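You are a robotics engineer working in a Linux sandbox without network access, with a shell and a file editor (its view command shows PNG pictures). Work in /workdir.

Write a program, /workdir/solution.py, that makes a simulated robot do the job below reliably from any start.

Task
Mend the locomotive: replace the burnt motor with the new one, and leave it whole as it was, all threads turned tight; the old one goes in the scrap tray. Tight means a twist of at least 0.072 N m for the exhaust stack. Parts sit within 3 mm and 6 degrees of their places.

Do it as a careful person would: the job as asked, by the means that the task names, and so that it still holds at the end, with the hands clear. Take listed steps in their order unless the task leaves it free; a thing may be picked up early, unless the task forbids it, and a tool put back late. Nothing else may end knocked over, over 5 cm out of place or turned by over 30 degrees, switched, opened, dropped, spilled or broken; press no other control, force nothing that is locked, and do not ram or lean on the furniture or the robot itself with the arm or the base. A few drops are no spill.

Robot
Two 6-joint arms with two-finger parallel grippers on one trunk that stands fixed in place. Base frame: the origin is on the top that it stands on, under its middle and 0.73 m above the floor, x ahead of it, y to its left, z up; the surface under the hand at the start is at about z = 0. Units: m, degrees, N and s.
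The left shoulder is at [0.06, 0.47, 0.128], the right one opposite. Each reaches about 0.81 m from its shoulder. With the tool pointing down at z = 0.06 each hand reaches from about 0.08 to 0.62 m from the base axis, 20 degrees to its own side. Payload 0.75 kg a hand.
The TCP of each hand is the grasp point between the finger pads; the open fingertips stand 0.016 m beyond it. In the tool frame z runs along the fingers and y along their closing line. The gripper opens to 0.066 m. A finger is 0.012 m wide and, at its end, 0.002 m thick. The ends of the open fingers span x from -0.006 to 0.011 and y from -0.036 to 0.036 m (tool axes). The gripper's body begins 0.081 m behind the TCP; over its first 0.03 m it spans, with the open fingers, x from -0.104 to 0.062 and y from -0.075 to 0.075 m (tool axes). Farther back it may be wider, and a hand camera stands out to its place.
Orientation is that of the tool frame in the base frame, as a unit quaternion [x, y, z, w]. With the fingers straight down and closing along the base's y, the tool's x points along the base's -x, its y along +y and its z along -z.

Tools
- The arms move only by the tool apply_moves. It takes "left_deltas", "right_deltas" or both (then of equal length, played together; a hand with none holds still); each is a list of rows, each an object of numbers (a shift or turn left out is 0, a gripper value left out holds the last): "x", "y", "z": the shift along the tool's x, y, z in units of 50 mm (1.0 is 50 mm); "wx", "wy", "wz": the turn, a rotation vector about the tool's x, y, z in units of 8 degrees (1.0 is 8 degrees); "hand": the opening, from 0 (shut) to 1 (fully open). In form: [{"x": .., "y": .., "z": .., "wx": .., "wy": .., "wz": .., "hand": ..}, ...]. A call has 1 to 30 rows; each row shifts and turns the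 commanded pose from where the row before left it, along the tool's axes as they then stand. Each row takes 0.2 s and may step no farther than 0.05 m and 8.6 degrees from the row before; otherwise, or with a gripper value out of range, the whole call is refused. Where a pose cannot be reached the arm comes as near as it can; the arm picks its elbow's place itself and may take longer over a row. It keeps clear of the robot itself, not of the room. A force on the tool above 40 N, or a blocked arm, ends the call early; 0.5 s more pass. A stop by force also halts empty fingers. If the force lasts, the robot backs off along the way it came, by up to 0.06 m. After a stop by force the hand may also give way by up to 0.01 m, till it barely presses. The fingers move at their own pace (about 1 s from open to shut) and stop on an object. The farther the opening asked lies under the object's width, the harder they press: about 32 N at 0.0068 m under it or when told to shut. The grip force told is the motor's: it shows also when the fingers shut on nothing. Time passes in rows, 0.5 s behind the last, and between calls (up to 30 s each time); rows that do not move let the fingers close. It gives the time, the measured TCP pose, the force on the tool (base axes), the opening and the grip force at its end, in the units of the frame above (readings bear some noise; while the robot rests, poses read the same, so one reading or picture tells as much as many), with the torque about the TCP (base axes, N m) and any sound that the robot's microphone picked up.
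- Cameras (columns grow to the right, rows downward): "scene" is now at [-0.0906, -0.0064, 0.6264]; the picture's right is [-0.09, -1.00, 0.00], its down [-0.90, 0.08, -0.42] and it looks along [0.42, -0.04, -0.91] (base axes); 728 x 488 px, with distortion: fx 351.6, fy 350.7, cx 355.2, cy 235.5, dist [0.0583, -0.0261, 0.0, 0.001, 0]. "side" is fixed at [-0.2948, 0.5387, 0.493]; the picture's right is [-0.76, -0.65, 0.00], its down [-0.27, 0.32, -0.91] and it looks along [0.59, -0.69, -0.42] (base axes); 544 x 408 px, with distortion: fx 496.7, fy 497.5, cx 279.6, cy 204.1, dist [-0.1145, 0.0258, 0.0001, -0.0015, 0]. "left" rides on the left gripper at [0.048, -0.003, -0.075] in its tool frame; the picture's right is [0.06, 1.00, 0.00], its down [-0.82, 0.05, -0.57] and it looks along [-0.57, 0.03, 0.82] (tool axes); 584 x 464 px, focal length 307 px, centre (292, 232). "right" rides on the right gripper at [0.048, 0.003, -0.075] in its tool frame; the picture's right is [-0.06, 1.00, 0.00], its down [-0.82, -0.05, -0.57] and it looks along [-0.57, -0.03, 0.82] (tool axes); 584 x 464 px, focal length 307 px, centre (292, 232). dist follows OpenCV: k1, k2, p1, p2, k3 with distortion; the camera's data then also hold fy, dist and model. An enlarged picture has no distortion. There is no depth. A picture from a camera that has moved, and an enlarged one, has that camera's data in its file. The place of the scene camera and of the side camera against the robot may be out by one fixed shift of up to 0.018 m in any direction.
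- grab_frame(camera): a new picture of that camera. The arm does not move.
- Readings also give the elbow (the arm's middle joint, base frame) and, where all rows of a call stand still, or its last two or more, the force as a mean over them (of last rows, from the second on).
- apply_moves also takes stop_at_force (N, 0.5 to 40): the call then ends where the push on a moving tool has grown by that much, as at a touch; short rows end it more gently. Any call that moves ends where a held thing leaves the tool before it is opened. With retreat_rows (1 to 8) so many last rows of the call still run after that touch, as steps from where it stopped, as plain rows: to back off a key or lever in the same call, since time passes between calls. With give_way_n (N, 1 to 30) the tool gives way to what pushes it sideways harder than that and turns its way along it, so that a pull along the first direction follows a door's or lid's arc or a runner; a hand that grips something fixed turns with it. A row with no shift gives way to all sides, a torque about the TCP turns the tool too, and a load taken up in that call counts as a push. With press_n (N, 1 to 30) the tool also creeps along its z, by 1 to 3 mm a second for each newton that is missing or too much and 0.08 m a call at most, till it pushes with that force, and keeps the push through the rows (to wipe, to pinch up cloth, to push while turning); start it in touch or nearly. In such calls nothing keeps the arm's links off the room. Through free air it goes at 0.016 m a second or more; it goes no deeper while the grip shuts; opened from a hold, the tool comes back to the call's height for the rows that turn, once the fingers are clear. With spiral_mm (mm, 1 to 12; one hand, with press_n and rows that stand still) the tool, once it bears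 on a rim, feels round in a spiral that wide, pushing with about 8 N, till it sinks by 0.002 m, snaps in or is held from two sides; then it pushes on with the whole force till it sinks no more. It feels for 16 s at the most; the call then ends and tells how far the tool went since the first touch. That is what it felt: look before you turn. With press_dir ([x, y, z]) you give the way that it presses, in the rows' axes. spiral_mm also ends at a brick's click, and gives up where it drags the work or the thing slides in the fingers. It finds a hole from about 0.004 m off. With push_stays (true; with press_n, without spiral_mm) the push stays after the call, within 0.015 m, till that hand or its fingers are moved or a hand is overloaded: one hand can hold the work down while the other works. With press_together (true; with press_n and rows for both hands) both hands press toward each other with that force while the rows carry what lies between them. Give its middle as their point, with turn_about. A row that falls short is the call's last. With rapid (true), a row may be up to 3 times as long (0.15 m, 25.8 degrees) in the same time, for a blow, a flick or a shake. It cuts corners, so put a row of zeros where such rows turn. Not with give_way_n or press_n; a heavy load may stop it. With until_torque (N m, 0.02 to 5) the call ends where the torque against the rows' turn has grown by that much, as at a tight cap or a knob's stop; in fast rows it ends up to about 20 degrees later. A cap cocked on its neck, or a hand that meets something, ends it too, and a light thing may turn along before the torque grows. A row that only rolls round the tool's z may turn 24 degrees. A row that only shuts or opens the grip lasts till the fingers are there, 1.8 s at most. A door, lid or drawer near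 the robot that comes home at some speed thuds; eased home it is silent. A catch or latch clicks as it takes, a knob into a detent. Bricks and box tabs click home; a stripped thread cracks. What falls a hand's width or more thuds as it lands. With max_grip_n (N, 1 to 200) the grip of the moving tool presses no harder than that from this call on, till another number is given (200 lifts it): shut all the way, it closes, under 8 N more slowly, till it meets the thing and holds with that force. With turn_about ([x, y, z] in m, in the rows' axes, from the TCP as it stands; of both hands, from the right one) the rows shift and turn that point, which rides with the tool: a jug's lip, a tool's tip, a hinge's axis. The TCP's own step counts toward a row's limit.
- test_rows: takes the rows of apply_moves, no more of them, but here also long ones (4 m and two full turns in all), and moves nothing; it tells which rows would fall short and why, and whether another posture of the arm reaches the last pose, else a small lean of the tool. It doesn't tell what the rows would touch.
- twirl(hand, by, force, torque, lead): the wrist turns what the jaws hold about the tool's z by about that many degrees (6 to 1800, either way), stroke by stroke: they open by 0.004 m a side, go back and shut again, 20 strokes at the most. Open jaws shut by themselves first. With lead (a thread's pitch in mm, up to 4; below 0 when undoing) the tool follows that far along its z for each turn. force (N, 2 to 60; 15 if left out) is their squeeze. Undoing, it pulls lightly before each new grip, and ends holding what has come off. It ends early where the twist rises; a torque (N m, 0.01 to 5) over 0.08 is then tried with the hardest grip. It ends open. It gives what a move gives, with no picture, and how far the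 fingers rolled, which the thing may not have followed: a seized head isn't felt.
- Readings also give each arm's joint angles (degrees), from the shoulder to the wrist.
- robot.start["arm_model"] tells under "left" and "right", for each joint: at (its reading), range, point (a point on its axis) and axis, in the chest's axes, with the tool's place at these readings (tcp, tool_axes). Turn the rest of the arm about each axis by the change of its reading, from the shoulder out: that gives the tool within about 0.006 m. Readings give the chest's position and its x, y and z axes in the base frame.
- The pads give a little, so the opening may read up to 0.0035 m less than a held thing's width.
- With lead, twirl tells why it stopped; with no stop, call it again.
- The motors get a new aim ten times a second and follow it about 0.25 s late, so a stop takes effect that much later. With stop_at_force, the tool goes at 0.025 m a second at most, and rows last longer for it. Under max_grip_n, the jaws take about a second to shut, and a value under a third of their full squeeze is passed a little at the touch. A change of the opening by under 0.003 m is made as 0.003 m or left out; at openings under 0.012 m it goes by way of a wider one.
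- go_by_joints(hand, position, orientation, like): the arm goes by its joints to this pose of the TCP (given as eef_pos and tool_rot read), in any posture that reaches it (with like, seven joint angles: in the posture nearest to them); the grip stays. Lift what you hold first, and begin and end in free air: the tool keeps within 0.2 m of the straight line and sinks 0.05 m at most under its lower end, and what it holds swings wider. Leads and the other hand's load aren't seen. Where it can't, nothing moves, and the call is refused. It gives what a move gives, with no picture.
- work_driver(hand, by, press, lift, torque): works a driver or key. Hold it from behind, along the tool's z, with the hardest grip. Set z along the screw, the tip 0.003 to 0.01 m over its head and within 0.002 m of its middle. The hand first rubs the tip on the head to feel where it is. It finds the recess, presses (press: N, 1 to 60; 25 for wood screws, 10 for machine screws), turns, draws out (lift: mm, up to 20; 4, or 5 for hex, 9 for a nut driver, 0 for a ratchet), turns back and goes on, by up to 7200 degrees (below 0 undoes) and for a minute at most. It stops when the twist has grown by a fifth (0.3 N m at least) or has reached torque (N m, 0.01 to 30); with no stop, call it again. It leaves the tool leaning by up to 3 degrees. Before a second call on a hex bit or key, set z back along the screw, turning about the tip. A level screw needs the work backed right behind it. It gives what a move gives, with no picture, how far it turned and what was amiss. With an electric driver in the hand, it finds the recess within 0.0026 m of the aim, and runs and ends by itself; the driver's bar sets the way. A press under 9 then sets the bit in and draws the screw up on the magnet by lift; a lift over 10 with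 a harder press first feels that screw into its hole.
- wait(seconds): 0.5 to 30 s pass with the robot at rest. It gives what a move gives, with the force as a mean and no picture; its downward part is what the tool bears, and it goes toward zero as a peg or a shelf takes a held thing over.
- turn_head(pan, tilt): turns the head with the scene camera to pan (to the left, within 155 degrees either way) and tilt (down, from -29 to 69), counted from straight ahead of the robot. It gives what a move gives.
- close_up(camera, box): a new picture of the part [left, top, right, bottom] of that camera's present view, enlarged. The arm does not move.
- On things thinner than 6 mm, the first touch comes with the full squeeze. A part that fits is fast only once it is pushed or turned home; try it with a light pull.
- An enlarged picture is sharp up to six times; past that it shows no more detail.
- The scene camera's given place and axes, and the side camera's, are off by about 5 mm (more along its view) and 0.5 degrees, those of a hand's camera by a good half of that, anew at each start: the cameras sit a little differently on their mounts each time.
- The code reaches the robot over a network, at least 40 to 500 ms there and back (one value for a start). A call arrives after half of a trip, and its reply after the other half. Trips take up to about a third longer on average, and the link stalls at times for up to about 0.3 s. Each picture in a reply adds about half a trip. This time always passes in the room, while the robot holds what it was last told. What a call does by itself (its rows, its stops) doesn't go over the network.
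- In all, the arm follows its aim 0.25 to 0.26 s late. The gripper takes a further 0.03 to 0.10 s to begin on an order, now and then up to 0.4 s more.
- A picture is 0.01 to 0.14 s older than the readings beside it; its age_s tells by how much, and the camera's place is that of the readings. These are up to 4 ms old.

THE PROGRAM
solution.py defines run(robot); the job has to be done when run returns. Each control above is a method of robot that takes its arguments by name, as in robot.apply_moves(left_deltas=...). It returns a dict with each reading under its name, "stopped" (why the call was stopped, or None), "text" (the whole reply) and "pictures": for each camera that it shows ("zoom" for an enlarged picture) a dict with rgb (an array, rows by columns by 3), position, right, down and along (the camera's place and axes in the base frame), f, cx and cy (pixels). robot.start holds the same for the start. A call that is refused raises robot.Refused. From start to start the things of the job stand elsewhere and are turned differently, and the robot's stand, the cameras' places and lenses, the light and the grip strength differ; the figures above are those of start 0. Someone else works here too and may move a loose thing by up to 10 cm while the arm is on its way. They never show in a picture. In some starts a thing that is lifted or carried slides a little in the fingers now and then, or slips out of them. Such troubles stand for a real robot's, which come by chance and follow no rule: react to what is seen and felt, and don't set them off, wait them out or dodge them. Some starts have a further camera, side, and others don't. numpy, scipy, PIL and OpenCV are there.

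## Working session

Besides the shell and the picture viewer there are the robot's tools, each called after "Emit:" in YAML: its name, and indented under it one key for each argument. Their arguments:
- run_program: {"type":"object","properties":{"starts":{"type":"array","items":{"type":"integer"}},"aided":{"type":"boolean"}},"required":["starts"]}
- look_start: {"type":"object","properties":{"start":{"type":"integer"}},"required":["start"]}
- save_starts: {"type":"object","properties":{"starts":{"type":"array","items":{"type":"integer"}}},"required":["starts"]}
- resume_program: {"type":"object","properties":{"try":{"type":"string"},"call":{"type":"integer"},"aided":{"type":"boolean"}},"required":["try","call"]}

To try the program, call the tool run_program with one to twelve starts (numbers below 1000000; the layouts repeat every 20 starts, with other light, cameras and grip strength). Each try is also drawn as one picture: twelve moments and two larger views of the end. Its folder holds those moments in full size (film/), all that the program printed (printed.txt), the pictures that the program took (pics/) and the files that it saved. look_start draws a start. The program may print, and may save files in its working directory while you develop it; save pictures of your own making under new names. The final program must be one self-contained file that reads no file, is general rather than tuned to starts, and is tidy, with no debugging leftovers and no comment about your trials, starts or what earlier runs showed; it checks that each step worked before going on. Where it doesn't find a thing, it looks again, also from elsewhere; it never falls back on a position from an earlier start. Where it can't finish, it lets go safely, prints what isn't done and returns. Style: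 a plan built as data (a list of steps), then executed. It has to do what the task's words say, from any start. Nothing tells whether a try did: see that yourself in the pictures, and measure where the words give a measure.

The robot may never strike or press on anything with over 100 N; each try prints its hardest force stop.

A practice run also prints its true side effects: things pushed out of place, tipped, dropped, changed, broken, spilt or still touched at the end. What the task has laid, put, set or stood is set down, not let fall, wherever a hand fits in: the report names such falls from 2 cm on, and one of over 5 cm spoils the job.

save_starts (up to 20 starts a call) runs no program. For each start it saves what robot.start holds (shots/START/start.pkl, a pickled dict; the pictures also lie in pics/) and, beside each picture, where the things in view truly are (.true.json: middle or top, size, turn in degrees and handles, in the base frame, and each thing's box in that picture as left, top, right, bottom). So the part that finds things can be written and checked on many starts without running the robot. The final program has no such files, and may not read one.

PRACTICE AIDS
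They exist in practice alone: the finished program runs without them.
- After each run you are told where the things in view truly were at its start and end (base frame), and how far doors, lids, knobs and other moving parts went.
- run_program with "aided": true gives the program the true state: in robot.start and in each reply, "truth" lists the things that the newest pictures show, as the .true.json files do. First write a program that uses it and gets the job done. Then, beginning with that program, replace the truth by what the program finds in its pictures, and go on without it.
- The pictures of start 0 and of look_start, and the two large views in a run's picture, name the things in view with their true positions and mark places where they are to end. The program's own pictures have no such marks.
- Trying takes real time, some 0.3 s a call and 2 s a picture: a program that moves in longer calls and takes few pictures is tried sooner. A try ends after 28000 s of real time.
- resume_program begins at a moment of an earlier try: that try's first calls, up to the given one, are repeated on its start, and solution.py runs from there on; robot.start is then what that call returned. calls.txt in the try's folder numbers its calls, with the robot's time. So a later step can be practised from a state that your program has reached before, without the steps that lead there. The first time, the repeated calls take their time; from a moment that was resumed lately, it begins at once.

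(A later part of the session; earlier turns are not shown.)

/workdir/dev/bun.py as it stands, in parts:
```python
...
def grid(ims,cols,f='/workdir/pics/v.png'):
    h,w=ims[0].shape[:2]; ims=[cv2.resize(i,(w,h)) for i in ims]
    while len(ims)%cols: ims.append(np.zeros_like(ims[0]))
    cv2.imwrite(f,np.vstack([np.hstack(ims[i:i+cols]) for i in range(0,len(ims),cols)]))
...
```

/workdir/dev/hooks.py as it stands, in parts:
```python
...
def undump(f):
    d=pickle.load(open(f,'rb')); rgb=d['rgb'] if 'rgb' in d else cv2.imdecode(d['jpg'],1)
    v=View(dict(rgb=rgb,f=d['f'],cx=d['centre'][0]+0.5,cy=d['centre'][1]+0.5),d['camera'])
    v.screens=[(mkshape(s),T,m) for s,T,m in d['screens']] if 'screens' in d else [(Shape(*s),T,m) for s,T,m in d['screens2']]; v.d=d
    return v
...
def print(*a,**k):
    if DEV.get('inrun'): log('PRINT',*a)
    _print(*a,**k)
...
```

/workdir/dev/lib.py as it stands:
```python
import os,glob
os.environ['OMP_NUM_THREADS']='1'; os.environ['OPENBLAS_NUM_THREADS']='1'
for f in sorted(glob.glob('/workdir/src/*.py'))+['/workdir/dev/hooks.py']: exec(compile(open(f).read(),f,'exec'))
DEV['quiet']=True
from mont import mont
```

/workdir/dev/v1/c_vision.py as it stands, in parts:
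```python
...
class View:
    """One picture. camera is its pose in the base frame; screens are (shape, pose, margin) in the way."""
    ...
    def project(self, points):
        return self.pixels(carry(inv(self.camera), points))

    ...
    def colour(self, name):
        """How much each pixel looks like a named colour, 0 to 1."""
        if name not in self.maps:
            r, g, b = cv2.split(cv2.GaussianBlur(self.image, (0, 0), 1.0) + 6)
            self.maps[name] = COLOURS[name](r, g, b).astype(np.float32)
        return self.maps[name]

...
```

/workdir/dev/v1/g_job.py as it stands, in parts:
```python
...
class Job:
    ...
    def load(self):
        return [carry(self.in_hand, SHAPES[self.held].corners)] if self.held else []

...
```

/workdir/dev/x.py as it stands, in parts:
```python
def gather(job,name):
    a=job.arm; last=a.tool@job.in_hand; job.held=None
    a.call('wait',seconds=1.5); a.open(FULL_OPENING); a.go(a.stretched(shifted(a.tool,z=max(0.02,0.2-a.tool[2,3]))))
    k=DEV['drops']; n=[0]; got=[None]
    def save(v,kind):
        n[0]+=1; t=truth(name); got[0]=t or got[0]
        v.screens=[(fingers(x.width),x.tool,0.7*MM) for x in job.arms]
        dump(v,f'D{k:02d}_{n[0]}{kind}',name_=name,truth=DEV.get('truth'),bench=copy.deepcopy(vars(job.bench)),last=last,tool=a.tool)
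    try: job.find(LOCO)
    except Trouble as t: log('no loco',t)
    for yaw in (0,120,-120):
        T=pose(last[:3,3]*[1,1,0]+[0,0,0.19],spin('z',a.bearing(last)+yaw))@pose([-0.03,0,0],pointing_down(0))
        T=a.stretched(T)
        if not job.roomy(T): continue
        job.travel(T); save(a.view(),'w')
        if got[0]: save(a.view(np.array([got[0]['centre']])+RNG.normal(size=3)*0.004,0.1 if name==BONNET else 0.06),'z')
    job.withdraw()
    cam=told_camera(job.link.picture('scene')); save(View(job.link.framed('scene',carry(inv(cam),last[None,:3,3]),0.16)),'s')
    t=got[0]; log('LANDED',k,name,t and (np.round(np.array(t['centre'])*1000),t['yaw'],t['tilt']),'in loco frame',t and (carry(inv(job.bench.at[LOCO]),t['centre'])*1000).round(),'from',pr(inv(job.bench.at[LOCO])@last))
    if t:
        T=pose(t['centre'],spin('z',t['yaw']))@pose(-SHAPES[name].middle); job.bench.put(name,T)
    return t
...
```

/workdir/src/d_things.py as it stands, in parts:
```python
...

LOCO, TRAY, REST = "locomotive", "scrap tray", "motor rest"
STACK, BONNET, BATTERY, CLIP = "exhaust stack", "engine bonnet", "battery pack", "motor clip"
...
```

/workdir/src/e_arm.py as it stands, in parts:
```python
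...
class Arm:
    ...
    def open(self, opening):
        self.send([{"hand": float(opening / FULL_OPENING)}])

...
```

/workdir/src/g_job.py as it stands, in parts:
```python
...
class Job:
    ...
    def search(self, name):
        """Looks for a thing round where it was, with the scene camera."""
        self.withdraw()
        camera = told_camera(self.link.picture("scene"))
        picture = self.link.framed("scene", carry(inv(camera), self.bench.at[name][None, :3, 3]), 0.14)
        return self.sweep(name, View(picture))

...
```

```bash
cd /workdir; grep -h "LANDED\|trouble\|PRINT" runs/034_start*/log.txt | sed 's/array//g; s/in loco frame/L/; s/  */ /g' | cut -c1-190; ls runs/034_start0/D*| head -20
```

```text
[220] trouble the right hand was stopped: the held thing left the tool
[238] LANDED 1 burnt motor (([299., 7., 11.]), -44.0, 180) L [-31. 75. 11.] from [-24.2 82.8 122.9 0.2 -2.1 4.1]
[238] trouble neither hand can get at the new motor
[257] trouble the right hand was stopped: the held thing left the tool
[275] LANDED 2 motor clip (([342., -17., 23.]), -110.0, 143) L [ 7. 107. 23.] from [ 6.4 59.4 90.8 0.6 -0.8 -8.3]
[290] trouble the right hand was stopped: the held thing left the tool
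[309] LANDED 3 battery pack (([87., 50., 8.]), -62.0, 0) L [-148. -107. 7.] from [-17.6 -63.8 119.9 1.7 -0.6 -21.3]
[309] trouble neither hand can get at the battery pack
[330] trouble the right hand was stopped: the held thing left the tool
[348] LANDED 4 engine bonnet (([345., 38., 43.]), -84.0, 144) L [-43. 130. 43.] from [ 46. 75.5 109.6 -0.9 1.7 24.9]
[364] trouble the right hand was stopped: the held thing left the tool
[383] LANDED 5 exhaust stack (([-720., -35., -720.]), -93.0, 90) L [-360. -886. -724.] from [-29.1 -63. 120.4 -0.7 -0.9 7.4]
[227] trouble the right hand was stopped: the held thing left the tool
[245] LANDED 1 burnt motor (([418., 29., 14.]), -104.0, 112) L [-73. 71. 13.] from [ 11.1 52.9 124.2 -0.9 0.6 16.4]
[260] trouble the right hand was stopped: the held thing left the tool
[278] LANDED 2 new motor (([ 367., -102., 11.]), -106.0, 0) L [66. 53. 12.] from [ 78.4 70.6 128.8 -1. 0.3 -1.9]
[278] trouble neither hand can get at the new motor
[296] trouble the right hand was stopped: the held thing left the tool
[314] LANDED 3 motor clip (([ 422., -135., 15.]), -67.0, 180) L [ 85. 115. 16.] from [ 80.7 53.1 110.3 -0.4 -0.3 -9.3]
[326] trouble the right hand was stopped: the held thing left the tool
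[344] LANDED 4 battery pack (([ 395., -121., 8.]), -101.0, 0) L [78. 85. 8.] from [ 79.8 72.1 122.2 -0.7 0.5 7.7]
[344] trouble neither hand can get at the battery pack
[361] trouble the right hand was stopped: the held thing left the tool
[379] LANDED 5 engine bonnet (([ 405., -229., 28.]), -177.0, 90) L [180. 121. 29.] from [ 58.2 47.2 117.9 0.2 0.1 5.3]
[395] trouble the right hand was stopped: the held thing left the tool
[413] LANDED 6 exhaust stack (([264., -83., 18.]), 85.0, 0) L [ 73. -51. 18.] from [ 73. -70.1 114.6 -0.1 -0.2 22.2]
[413] trouble neither hand can get at the exhaust stack
[212] trouble the right hand was stopped: the held thing left the tool
[231] LANDED 1 burnt motor (([186., 72., 11.]), 175.0, 180) L [ -40. -147. 11.] from [ 62.9 -76.4 84.9 -0.1 -1.6 -19.3]
[244] trouble the right hand was stopped: the held thing left the tool
[262] LANDED 2 new motor (([240., -10., 14.]), -99.0, 68) L [ -2. -57. 14.] from [ 18.1 -35.1 85.8 -0.5 0.2 13. ]
[275] trouble the right hand was stopped: the held thing left the tool
[293] LANDED 3 motor clip (([318., -60., 15.]), -123.0, 180) L [-3. 36. 15.] from [ 3.1 48.3 128.6 -0.8 -0.4 -7.9]
[309] trouble the right hand was stopped: the held thing left the tool
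[327] LANDED 4 battery pack (([ 367., -108., 8.]), -129.0, 0) L [ 10. 103. 8.] from [10.3 47.2 96.1 -0.6 0.4 10.2]
[327] trouble neither hand can get at the battery pack
[345] trouble the right hand was stopped: the held thing left the tool
[363] LANDED 5 engine bonnet (([137., -96., 27.]), -48.0, 180) L [126. -96. 27.] from [ 79.6 -44.8 117.7 1.2 0. 12.5]
[363] trouble neither hand can get at the exhaust stack
[220] trouble the right hand was stopped: stopped in row 12 (right hand): the held thing left the tool; the commanded pose is now the measured one
[211] trouble the right hand was stopped: the held thing left the tool
[229] LANDED 1 burnt motor (([ 282., -145., 11.]), 12.0, 0) L [97. 67. 12.] from [ 19.4 70.1 109.9 -0.2 -0.7 -15.1]
[229] trouble neither hand can get at the burnt motor
[250] trouble the right hand was stopped: the held thing left the tool
[268] LANDED 2 new motor (([192., 34., 11.]), -150.0, 180) L [ 10. -113. 11.] from [ 21.3 -78.7 100.8 -0.3 -0.5 21.8]
[284] trouble the right hand was stopped: the held thing left the tool
[302] LANDED 3 motor clip (([ 293., -195., 15.]), -142.0, 180) L [131. 106. 16.] from [ 89.9 76.8 122.5 -0.5 -0.6 24.1]
[317] trouble the right hand was stopped: the held thing left the tool
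[335] LANDED 4 battery pack (([192., -32., 8.]), -147.0, 0) L [ 63. -73. 9.] from [ 25.7 -67.3 103.1 0.4 0.6 -24.3]
[335] trouble neither hand can get at the battery pack
[353] trouble the right hand was stopped: the held thing left the tool
[371] LANDED 5 engine bonnet (([106., 48., 27.]), 99.0, 180) L [ 52. -190. 27.] from [ 51.7 -49.9 117.1 -0. 0.3 0.3]
[388] trouble the right hand was stopped: the held thing left the tool
[406] LANDED 6 exhaust stack (([345., -28., 10.]), -107.0, 90) L [-34. 46. 10.] from [65.1 77.9 98.3 -0.4 -0.3 0.3]
[218] trouble the right hand was stopped: the held thing left the tool
[237] LANDED 1 burnt motor (([ 89., -166., 14.]), -103.0, 53) L [ 57. -133. 14.] from [ 58.1 -60.1 114. 0.5 -1.3 21.7]
[252] trouble the right hand was stopped: the held thing left the tool
[270] LANDED 2 new motor (([196., -40., 66.]), -63.0, 52) L [-30. 7. 66.] from [ -8.3 36.8 91.1 -0.1 1.6 -10.9]
[285] trouble the right hand was stopped: the held thing left the tool
[303] LANDED 3 motor clip (([ 129., -186., 15.]), -114.0, 180) L [ 88. -101. 15.] from [ 93.5 -57.2 101.6 0.7 -0.2 -1.8]
[318] trouble the right hand was stopped: the held thing left the tool
[336] LANDED 4 battery pack (([ 270., -174., 26.]), 33.0, 90) L [121. 36. 26.] from [ 9.7 70.4 125.1 0.4 -1.2 15.7]
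[337] trouble the right hand was stopped: stopped in row 9 (right hand): the arm was blocked (upper arm on something outside); the commanded pose is now the measured one
[341] trouble neither hand can get at the exhaust stack
[226] trouble the right hand was stopped: the held thing left the tool
[245] LANDED 1 burnt motor (([161., -49., 11.]), -129.0, 0) L [ 17. -49. 11.] from [ 29.9 -71. 89.1 1.3 -0.4 -9.9]
[245] trouble neither hand can get at the burnt motor
[262] trouble the right hand was stopped: the held thing left the tool
[280] LANDED 2 new motor (([287., -80., 11.]), -129.0, 0) L [-14. 77. 11.] from [ -4.9 81.6 94.3 -0.2 -0.1 -10.9]
[280] trouble neither hand can get at the new motor
[285] trouble the right hand was stopped: stopped in row 12 (right hand): the arm was blocked (upper arm on something outside); the commanded pose is now the measured one
[303] trouble the right hand was stopped: the held thing left the tool
[322] LANDED 3 battery pack (([ 78., -100., 16.]), -18.0, 90) L [101. -98. 16.] from [ 82.7 -75.3 122.5 0.2 -0.3 24.1]
[336] trouble the right hand was stopped: the held thing left the tool
[354] LANDED 4 engine bonnet (([ 282., -200., 28.]), -130.0, 90) L [ 93. 129. 28.] from [ 79. 61. 118.7 0. 0.4 -1.2]
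[372] trouble the right hand was stopped: the held thing left the tool
[390] LANDED 5 exhaust stack (([246., -74., 49.]), 51.0, 82) L [-1. 38. 49.] from [ 7.9 77.3 102.4 -0.3 -0.5 -3.5]
[220] trouble the right hand was stopped: the held thing left the tool
[239] LANDED 1 burnt motor (([413., 225., 14.]), -129.0, 53) L [170. 267. 15.] from [-21.5 50.2 126.5 -0.1 -1.5 -24.8]
[244] trouble the new motor is not where it was
[263] trouble the right hand cannot reach that far
[268] trouble the battery pack is not where it was
[284] trouble the right hand was stopped: the held thing left the tool
[302] LANDED 2 engine bonnet (([ 258., -166., 48.]), 11.0, 176) L [ 87. -145. 49.] from [ 76.2 -62.7 107. -1. 0.8 22.4]
[302] trouble neither hand can get at the exhaust stack
runs/034_start0/D01_1w.pkl
runs/034_start0/D01_2z.pkl
runs/034_start0/D01_3w.pkl
runs/034_start0/D01_4z.pkl
runs/034_start0/D01_5w.pkl
runs/034_start0/D01_6z.pkl
runs/034_start0/D01_7s.pkl
runs/034_start0/D02_1w.pkl
runs/034_start0/D02_2z.pkl
runs/034_start0/D02_3w.pkl
runs/034_start0/D02_4z.pkl
runs/034_start0/D02_5w.pkl
runs/034_start0/D02_6z.pkl
runs/034_start0/D02_7s.pkl
runs/034_start0/D03_1w.pkl
runs/034_start0/D03_2z.pkl
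runs/034_start0/D03_3w.pkl
runs/034_start0/D03_4z.pkl
runs/034_start0/D03_5w.pkl
runs/034_start0/D03_6z.pkl
```

```bash
cd /workdir/dev; cat > dv.py <<'E'
from bun import *
import sys
fs=sorted(glob.glob(sys.argv[1]))
ims=[]
for f in fs[:int(sys.argv[3]) if len(sys.argv)>3 else 99]:
    v=undump(f); im=v.rgb[:,:,::-1].copy(); im=cv2.resize(im,(438,348),interpolation=cv2.INTER_AREA); cv2.putText(im,f.split('start')[1][:-4]+' '+v.d['name_'].split()[-1],(5,18),0,0.55,(255,0,255),2); ims.append(im)
grid(ims,int(sys.argv[2]))
E
python3 dv.py '/workdir/runs/034_start0/D0[24]_*.pkl' 4; cp ../pics/v.png ../pics/v1.png; grep -B1 -A0 "^337 " ../runs/034_start2/trace.txt | cut -c1-260;  grep -B1 "^285 " ../runs/034_start7/trace.txt | cut -c1-260
```

```text
334 apply 29 r 697.4 [ 264.9 -395.7  263.2] F [2.1, 0.3, 2.7] T [0.05, 0.12, -0.02] w 0.0657 0.1 q [ 17.4 -25.1 107.9   2.8  99.1  -6.1] aim [ 17.8 -24.8 107.9   1.9  99.2  -5.8]  
337 apply 19 r 700.1 [ 178.3 -340.1  211. ] F [-1.2, -0.9, -5.2] T [0.11, -0.16, -0.03] w 0.0657 0.2 q [ 45.3 -33.6 123.7   2.1  92.2 -13. ] aim [ 97.2 -15.8 126.1   1.8  72.6 -28.7]  
283 apply 1 r 638.4 [ 289.6 -395.1  262.2] F [-0.1, 2.2, 0.2] T [-0.07, 0.06, -0.03] w 0.0655 0.0 q [ 16.9 -24.4 107.6   1.5  93.1  -1. ] aim [ 17.3 -24.9 107.8   0.9  92.7  -0.6]  
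285 apply 21 r 642.2 [ 163.8 -313.   175.1] F [-3.1, -3.1, -4.8] T [0.08, -0.17, -0.03] w 0.0655 0.0 q [ 55.6 -34.6 131.1   0.9  80.2  17.3] aim [ 95.7 -20.1 136.2   0.5  60.1  36.2]  
```

View /workdir/pics/v1.png

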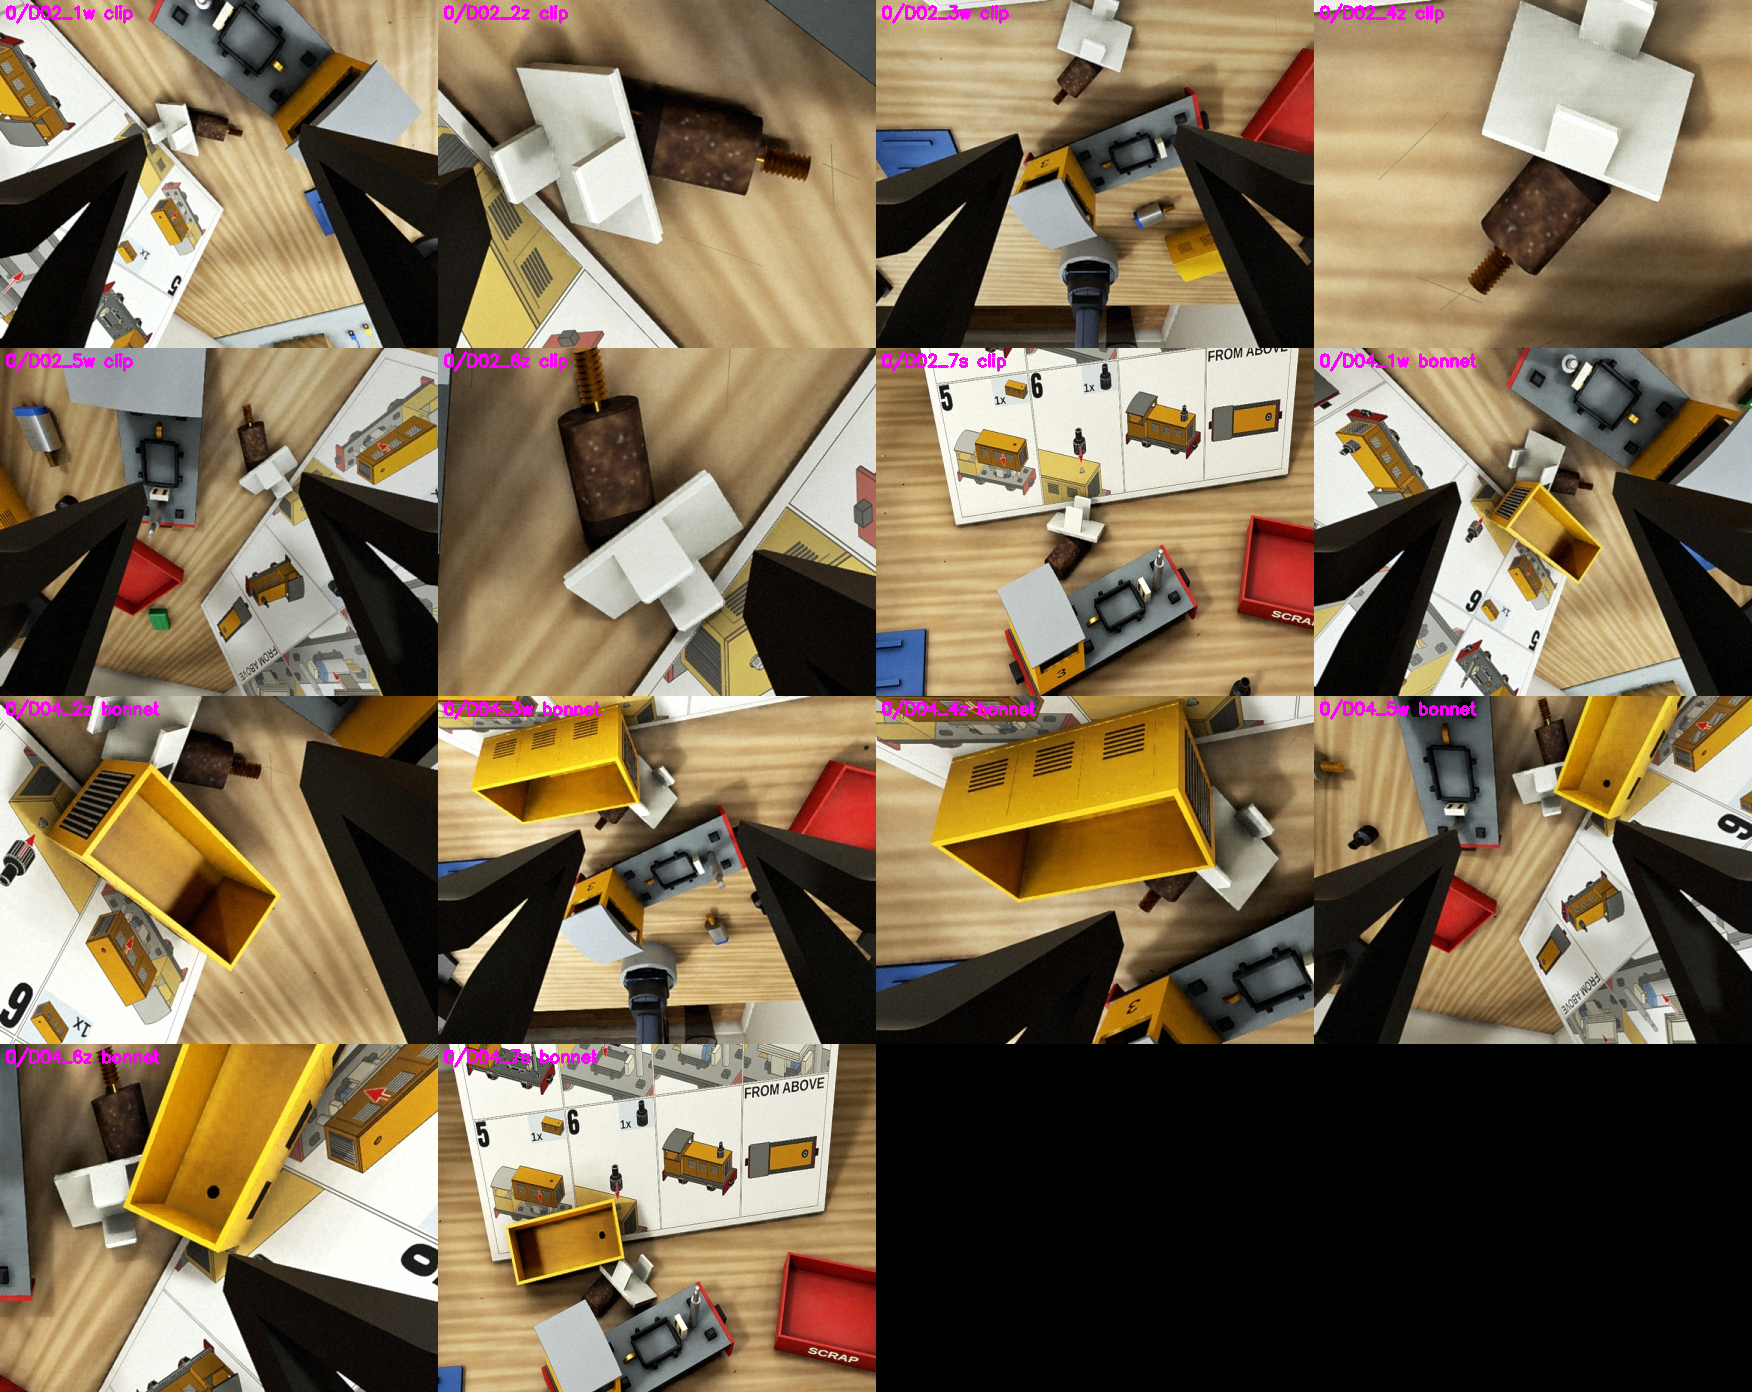

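```bash
cd /workdir/dev; grep -l "was blocked" ../runs/*/log.txt ../runs/*/printed.txt; cat > t30.py <<'E'
from bun import *
import re,json
for f in sorted(glob.glob('/workdir/runs/03[34]*/trace.txt')):
    best={'r':(0,),'l':(0,)}
    for l in open(f):
        m=re.search(r' q \[([^\]]*)\]',l); q=np.array(m.group(1).split(),float); s=l.split()[3]
        e=0.3*np.sin(np.radians(-q[1]))*np.sin(np.radians(q[0]))
        if e>best[s][0]: best[s]=(round(e,3),q[0],q[1],l.split()[0])
    print(f.split('/')[3],[tuple(map(str,b)) for b in best.values()])
ims=[]
for k in range(20):
    d=json.load(open(f'/workdir/shots/{k}/pics/000_scene.true.json'))
    t=[x for x in d['things'] if x['name']=='scrap tray' and 'centre' in x]
    r=[x for x in d['things'] if x['name']=='motor rest']
    c=np.array(t[0]['centre'][:2])-[0.06,-0.47] if t else np.zeros(2)
    print(k,t and t[0]['centre'],round(norm(c),3),round(np.degrees(np.arctan2(c[1],c[0]))),r and r[0]['centre'])
    im=cv2.resize(cv2.imread(f'/workdir/shots/{k}/pics/000_scene.png'),(364,244),interpolation=cv2.INTER_AREA); cv2.putText(im,str(k),(5,20),0,0.7,(255,0,255),2); ims.append(im)
grid(ims,5)
E
python3 t30.py
```

```text
../runs/034_start2/log.txt
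../runs/034_start7/log.txt
033_start1 [('0.081', '77.4', '-16.0', '380'), ('0.087', '54.0', '-21.0', '13')]
033_start10 [('0.077', '67.0', '-16.2', '238'), ('0.059', '29.3', '-23.7', '41')]
033_start11 [('0.072', '32.0', '-26.8', '192'), ('0.083', '51.4', '-20.8', '13')]
033_start13 [('0.044', '51.2', '-10.8', '265'), ('0.059', '29.1', '-23.7', '39')]
033_start14 [('0.07', '69.6', '-14.4', '335'), ('0.061', '27.9', '-25.6', '41')]
033_start15 [('0.038', '26.2', '-16.8', '183'), ('0.051', '45.1', '-14.0', '13')]
033_start2 [('0.038', '17.9', '-24.5', '2'), ('0.164', '77.9', '-34.0', '13')]
033_start5 [('0.1', '37.8', '-32.8', '184'), ('0.122', '60.3', '-27.8', '13')]
033_start6 [('0.044', '69.8', '-8.9', '353'), ('0.057', '46.5', '-15.1', '13')]
033_start7 [('0.058', '30.7', '-22.1', '194'), ('0.119', '58.9', '-27.5', '13')]
033_start8 [('0.115', '83.9', '-22.7', '393'), ('0.119', '59.8', '-27.4', '13')]
033_start9 [('0.103', '72.5', '-21.2', '339'), ('0.082', '52.2', '-20.2', '13')]
034_start0 [('0.089', '88.1', '-17.3', '314'), ('0.118', '60.0', '-26.9', '13')]
034_start11 [('0.044', '72.8', '-8.8', '283'), ('0.083', '51.5', '-20.7', '13')]
034_start16 [('0.101', '80.3', '-20.0', '199'), ('0.114', '59.4', '-26.1', '13')]
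034_start17 [('0.07', '39.0', '-21.7', '208'), ('0.063', '30.7', '-24.1', '37')]
034_start19 [('0.08', '61.6', '-17.7', '199'), ('0.067', '36.0', '-22.5', '40')]
034_start2 [('0.118', '45.2', '-33.7', '344'), ('0.164', '77.8', '-33.9', '13')]
034_start7 [('0.141', '55.6', '-34.6', '285'), ('0.119', '58.7', '-27.6', '13')]
034_start8 [('0.073', '73.6', '-14.6', '270'), ('0.118', '60.0', '-26.9', '13')]
0 [0.258, -0.271, 0.013] 0.281 45 [0.206, 0.22, 0.005]
1 [0.254, -0.305, 0.013] 0.255 40 [0.256, 0.22, 0.005]
2 [0.155, -0.291, 0.013] 0.203 62 []
3 [0.362, -0.283, 0.013] 0.355 32 [0.306, 0.22, 0.005]
4 [0.289, -0.313, 0.013] 0.278 34 [0.306, 0.22, 0.005]
5 [0.185, -0.319, 0.013] 0.196 50 [0.206, 0.22, 0.005]
6 [0.326, -0.33, 0.013] 0.301 28 [0.306, 0.22, 0.005]
7 [0.259, -0.351, 0.013] 0.232 31 [0.206, 0.22, 0.005]
8 [0.212, -0.336, 0.013] 0.203 41 [0.206, 0.22, 0.005]
9 [0.273, -0.329, 0.013] 0.255 34 [0.256, 0.22, 0.005]
10 [0.278, -0.302, 0.013] 0.275 38 [0.306, 0.22, 0.005]
11 [0.249, -0.312, 0.013] 0.246 40 [0.256, 0.22, 0.005]
12 [0.294, -0.304, 0.013] 0.287 35 [0.306, 0.22, 0.005]
13 [0.32, -0.348, 0.013] 0.287 25 [0.306, 0.22, 0.005]
14 [0.301, -0.278, 0.013] 0.308 39 [0.306, 0.22, 0.005]
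15 [0.284, -0.304, 0.013] 0.279 37 [0.306, 0.22, 0.005]
16 [0.213, -0.328, 0.013] 0.209 43 [0.206, 0.22, 0.005]
17 [0.355, -0.355, 0.013] 0.317 21 [0.306, 0.22, 0.005]
18 [0.345, -0.348, 0.013] 0.31 23 [0.306, 0.22, 0.005]
19 [0.294, -0.333, 0.013] 0.271 30 [0.306, 0.22, 0.005]
```

View /workdir/pics/v.png

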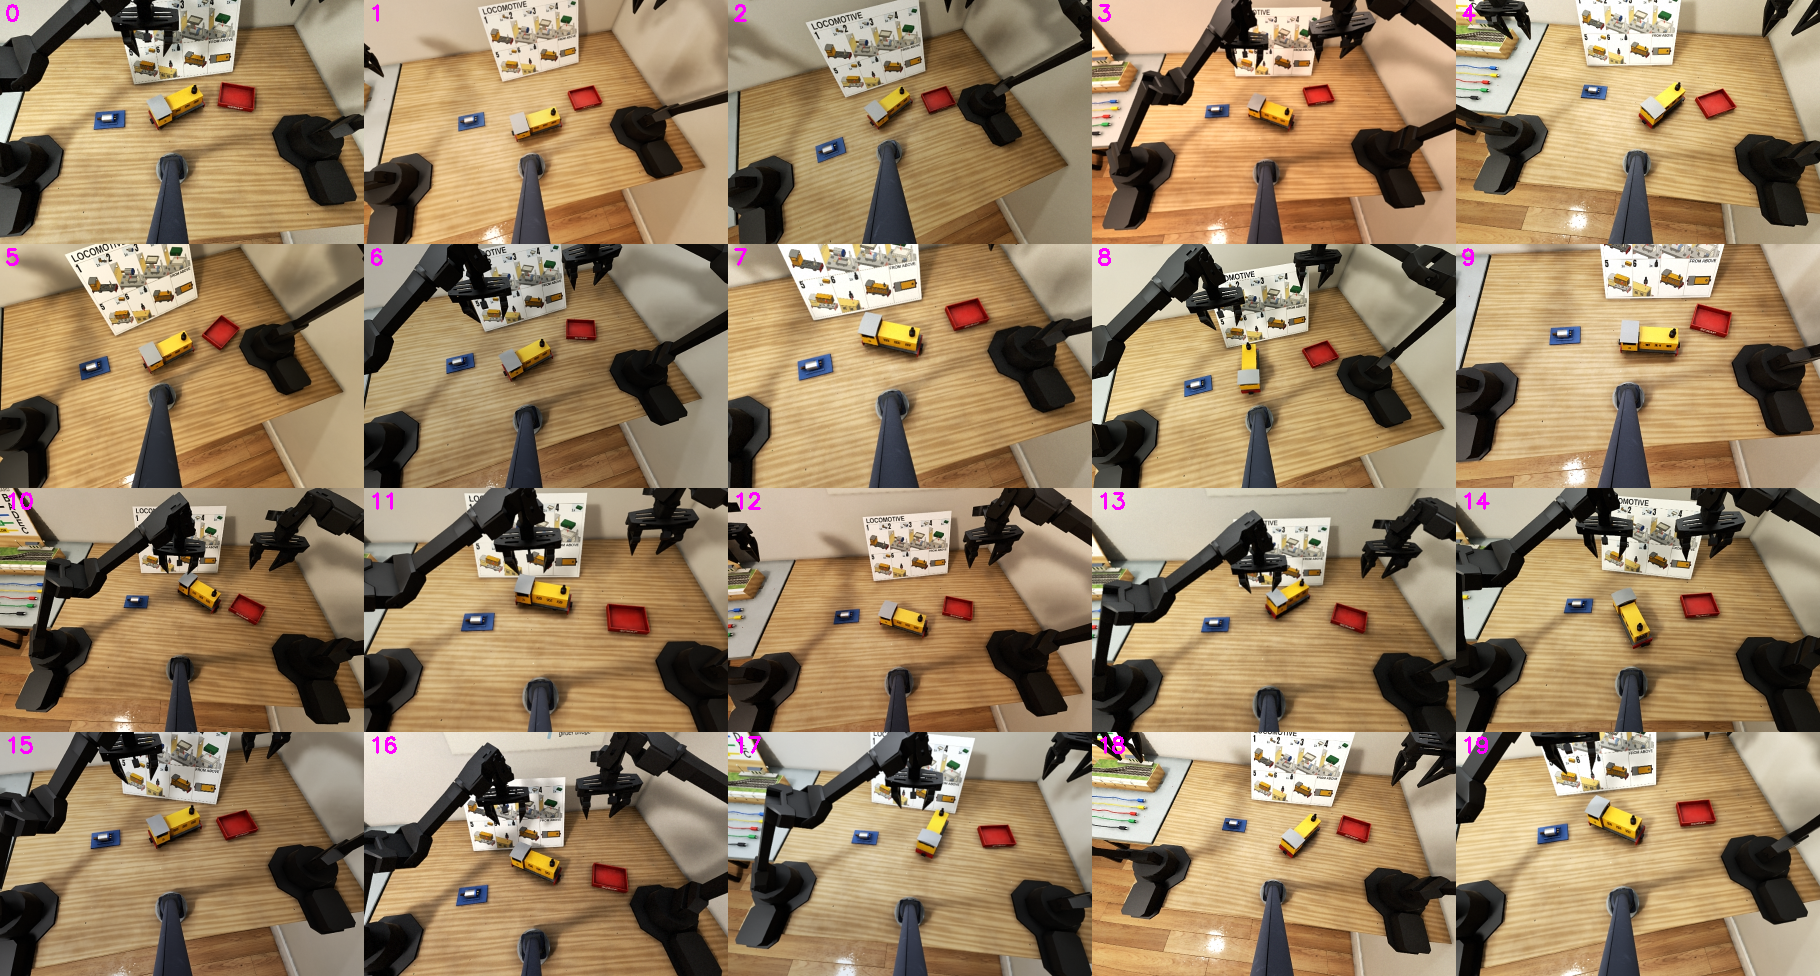

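```bash
cd /workdir/dev; cat > t31.py <<'E'
from bun import *
ims=[]
for k in range(20):
    st=pickle.load(open(f'/workdir/shots/{k}/start.pkl','rb')); v=View(st['pictures']['scene'])
    x,y=np.meshgrid(np.arange(0.8,-0.35,-0.005),np.arange(0.8,-0.8,-0.005),indexing='ij')
    px=v.project(np.c_[x.ravel(),y.ravel(),0*x.ravel()]).astype(np.float32).reshape(*x.shape,2)
    im=cv2.remap(v.rgb[:,:,::-1],px,None,cv2.INTER_LINEAR)
    for yy in (0.6,-0.6): im[::3,int((0.8-yy)/0.005)]=(255,0,255)
    for xx in (0.6,-0.2): im[int((0.8-xx)/0.005),::3]=(255,0,255)
    cv2.putText(im,str(k),(5,20),0,0.7,(255,0,255),2); ims.append(im)
grid(ims,5)
E
python3 t31.py
```

```text
(no output)
```

View /workdir/pics/v.png

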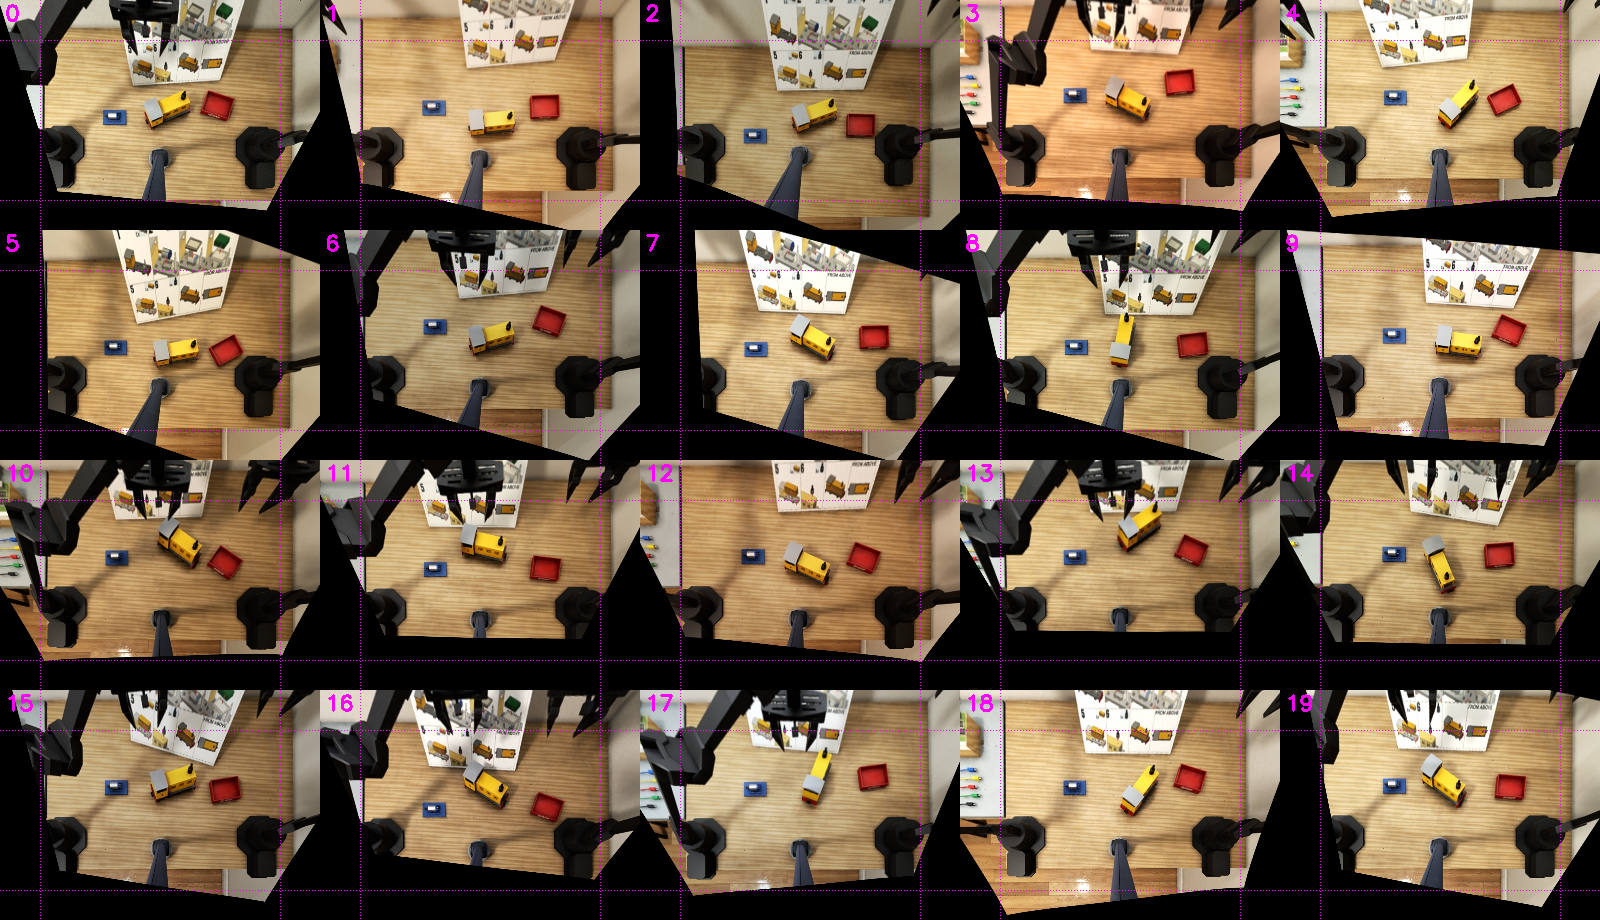

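```bash
cd /workdir/dev; cat > dz.py <<'E'
from bun import *
import sys
ims=[]
for f in sorted(glob.glob('/workdir/runs/034*/D*_[24]z.pkl')):
    v=undump(f)
    if not any(k in v.d['name_'] for k in sys.argv[1].split(',')): continue
    im=v.rgb[:,:,::-1].copy(); im=cv2.resize(im,(292,232),interpolation=cv2.INTER_AREA); cv2.putText(im,f.split('start')[1][:-4],(5,18),0,0.5,(255,0,255),2); ims.append(im)
grid(ims,6)
E
python3 dz.py battery,stack,new,burnt
```

```text
(no output)
```

View /workdir/pics/v.png

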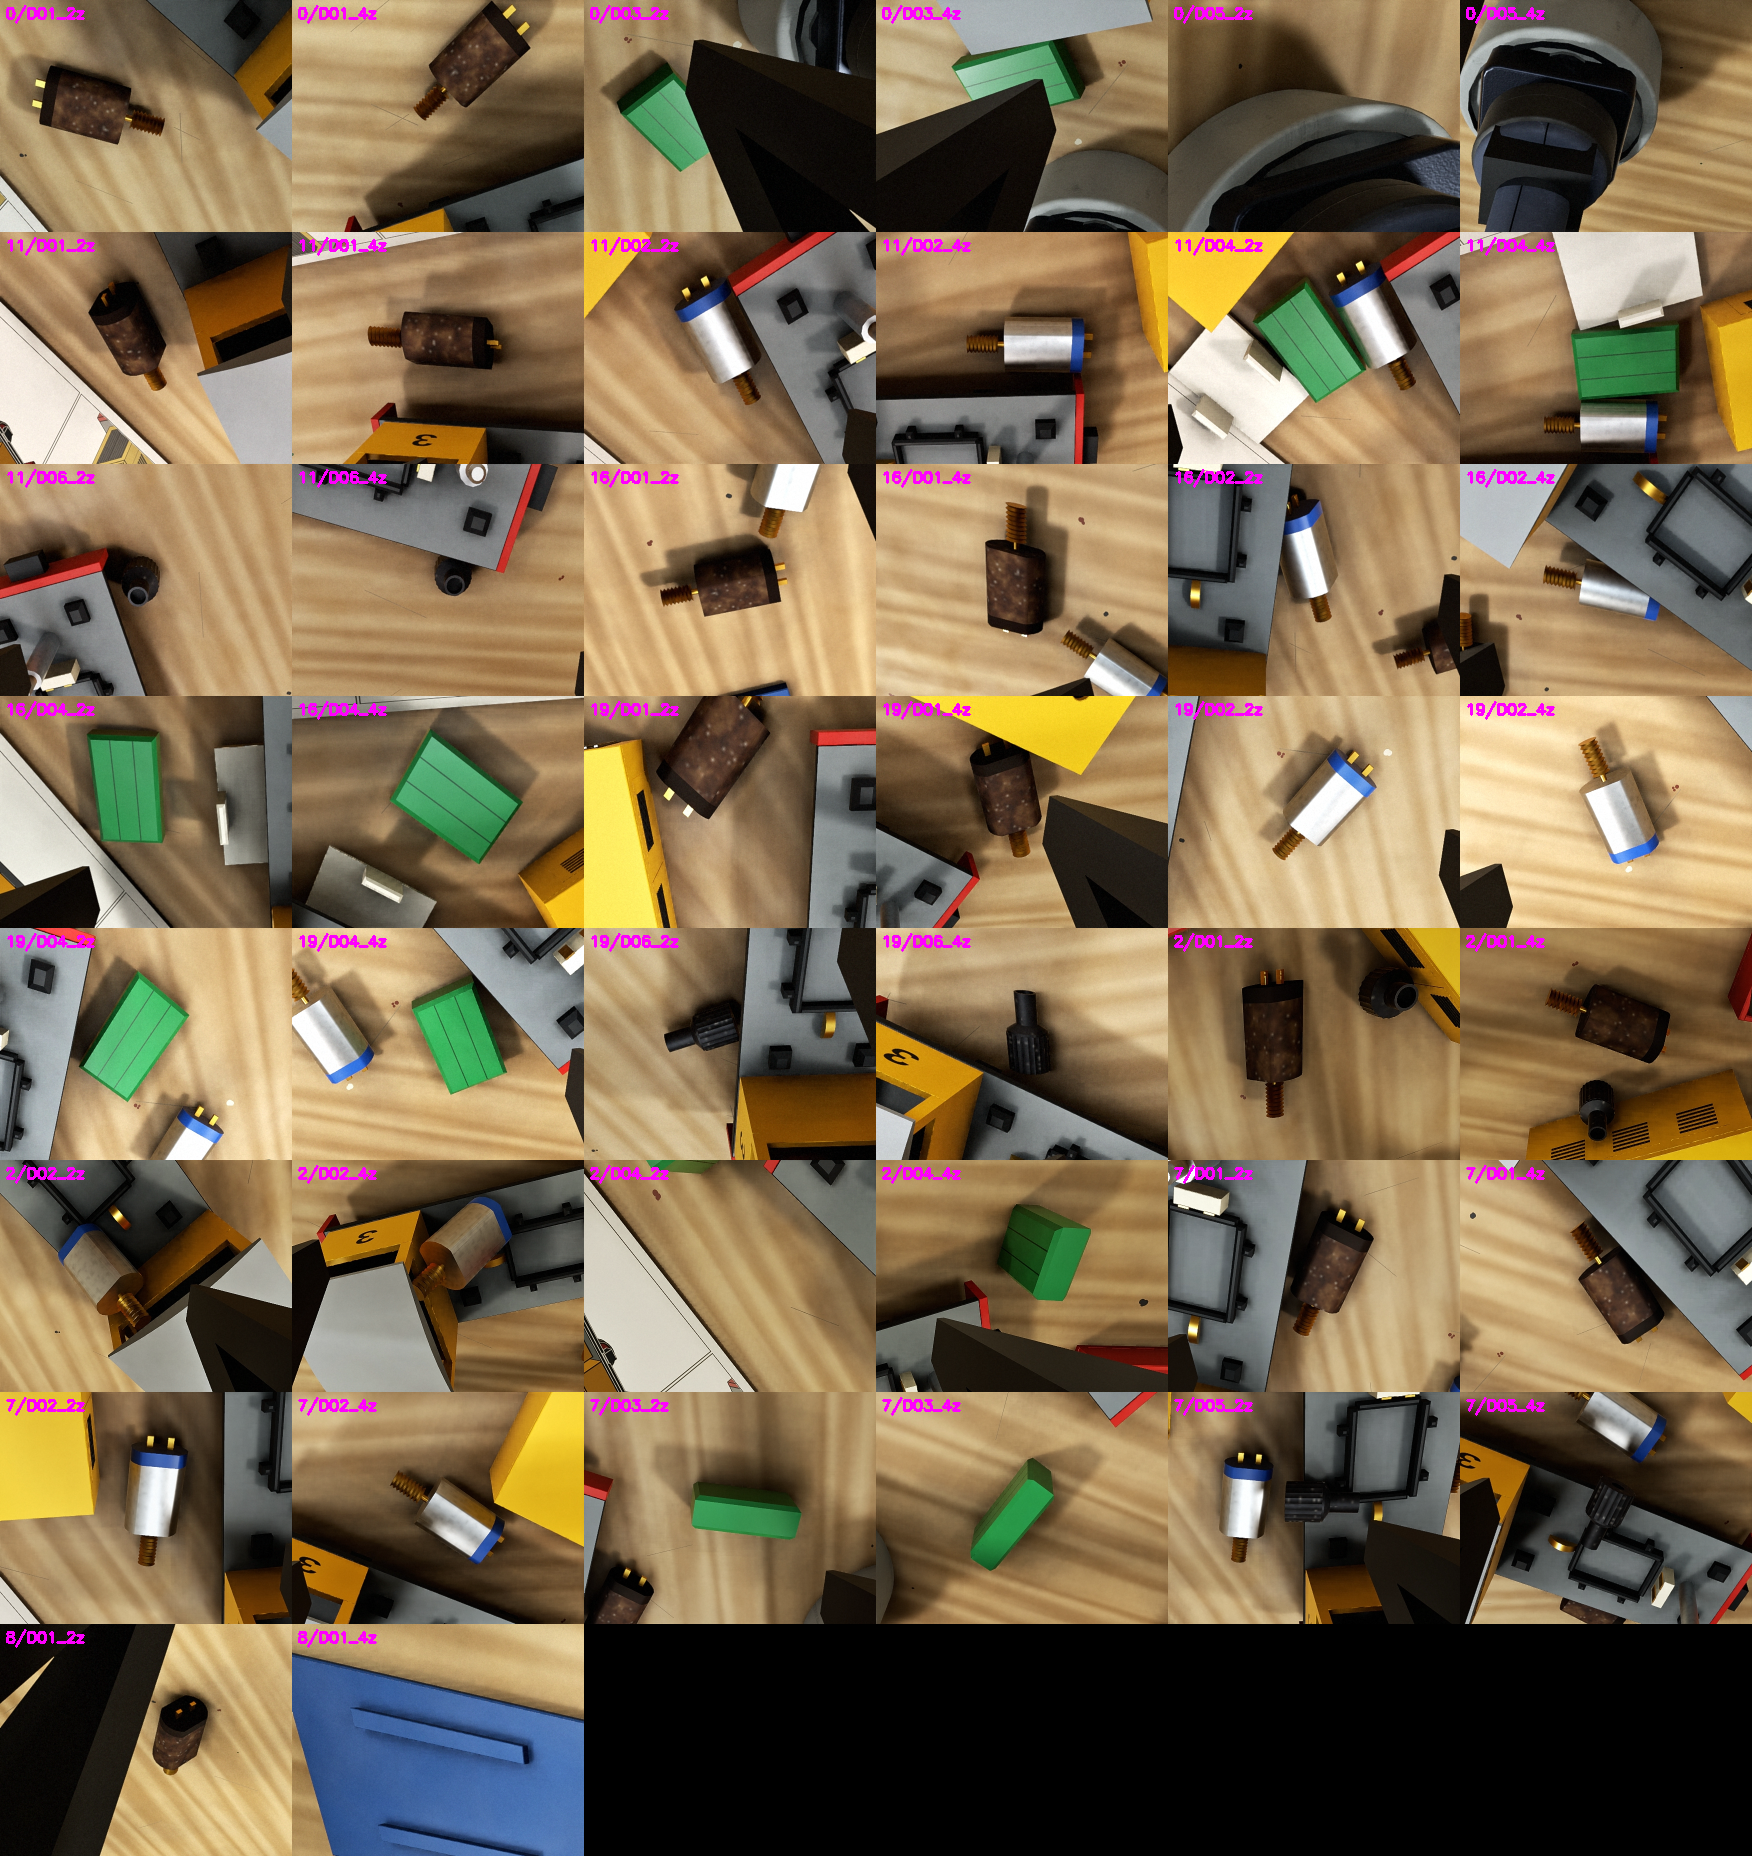

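```bash
cd /workdir/dev; cat > t32.py <<'E'
from bun import *
ims=[]
for f,c in (('2/D01_1w','black'),('19/D06_3w','black'),('7/D05_1w','black'),('11/D01_7s','black'),('16/D03_1w','pale'),('2/D03_3w','pale'),('2/D02_1w','blue'),('0/D04_3w','yellow')):
    v=undump(f'/workdir/runs/034_start{f}.pkl')
    a=cv2.resize(v.rgb[:,:,::-1],(400,320),interpolation=cv2.INTER_AREA); m=cv2.resize((v.colour(c)*255).astype(np.uint8),(400,320),interpolation=cv2.INTER_AREA)
    cv2.putText(a,f+' '+c,(5,18),0,0.55,(255,0,255),2); ims+=[a,np.dstack([m]*3)]
grid(ims,4)
E
python3 t32.py
```

```text
(no output)
```

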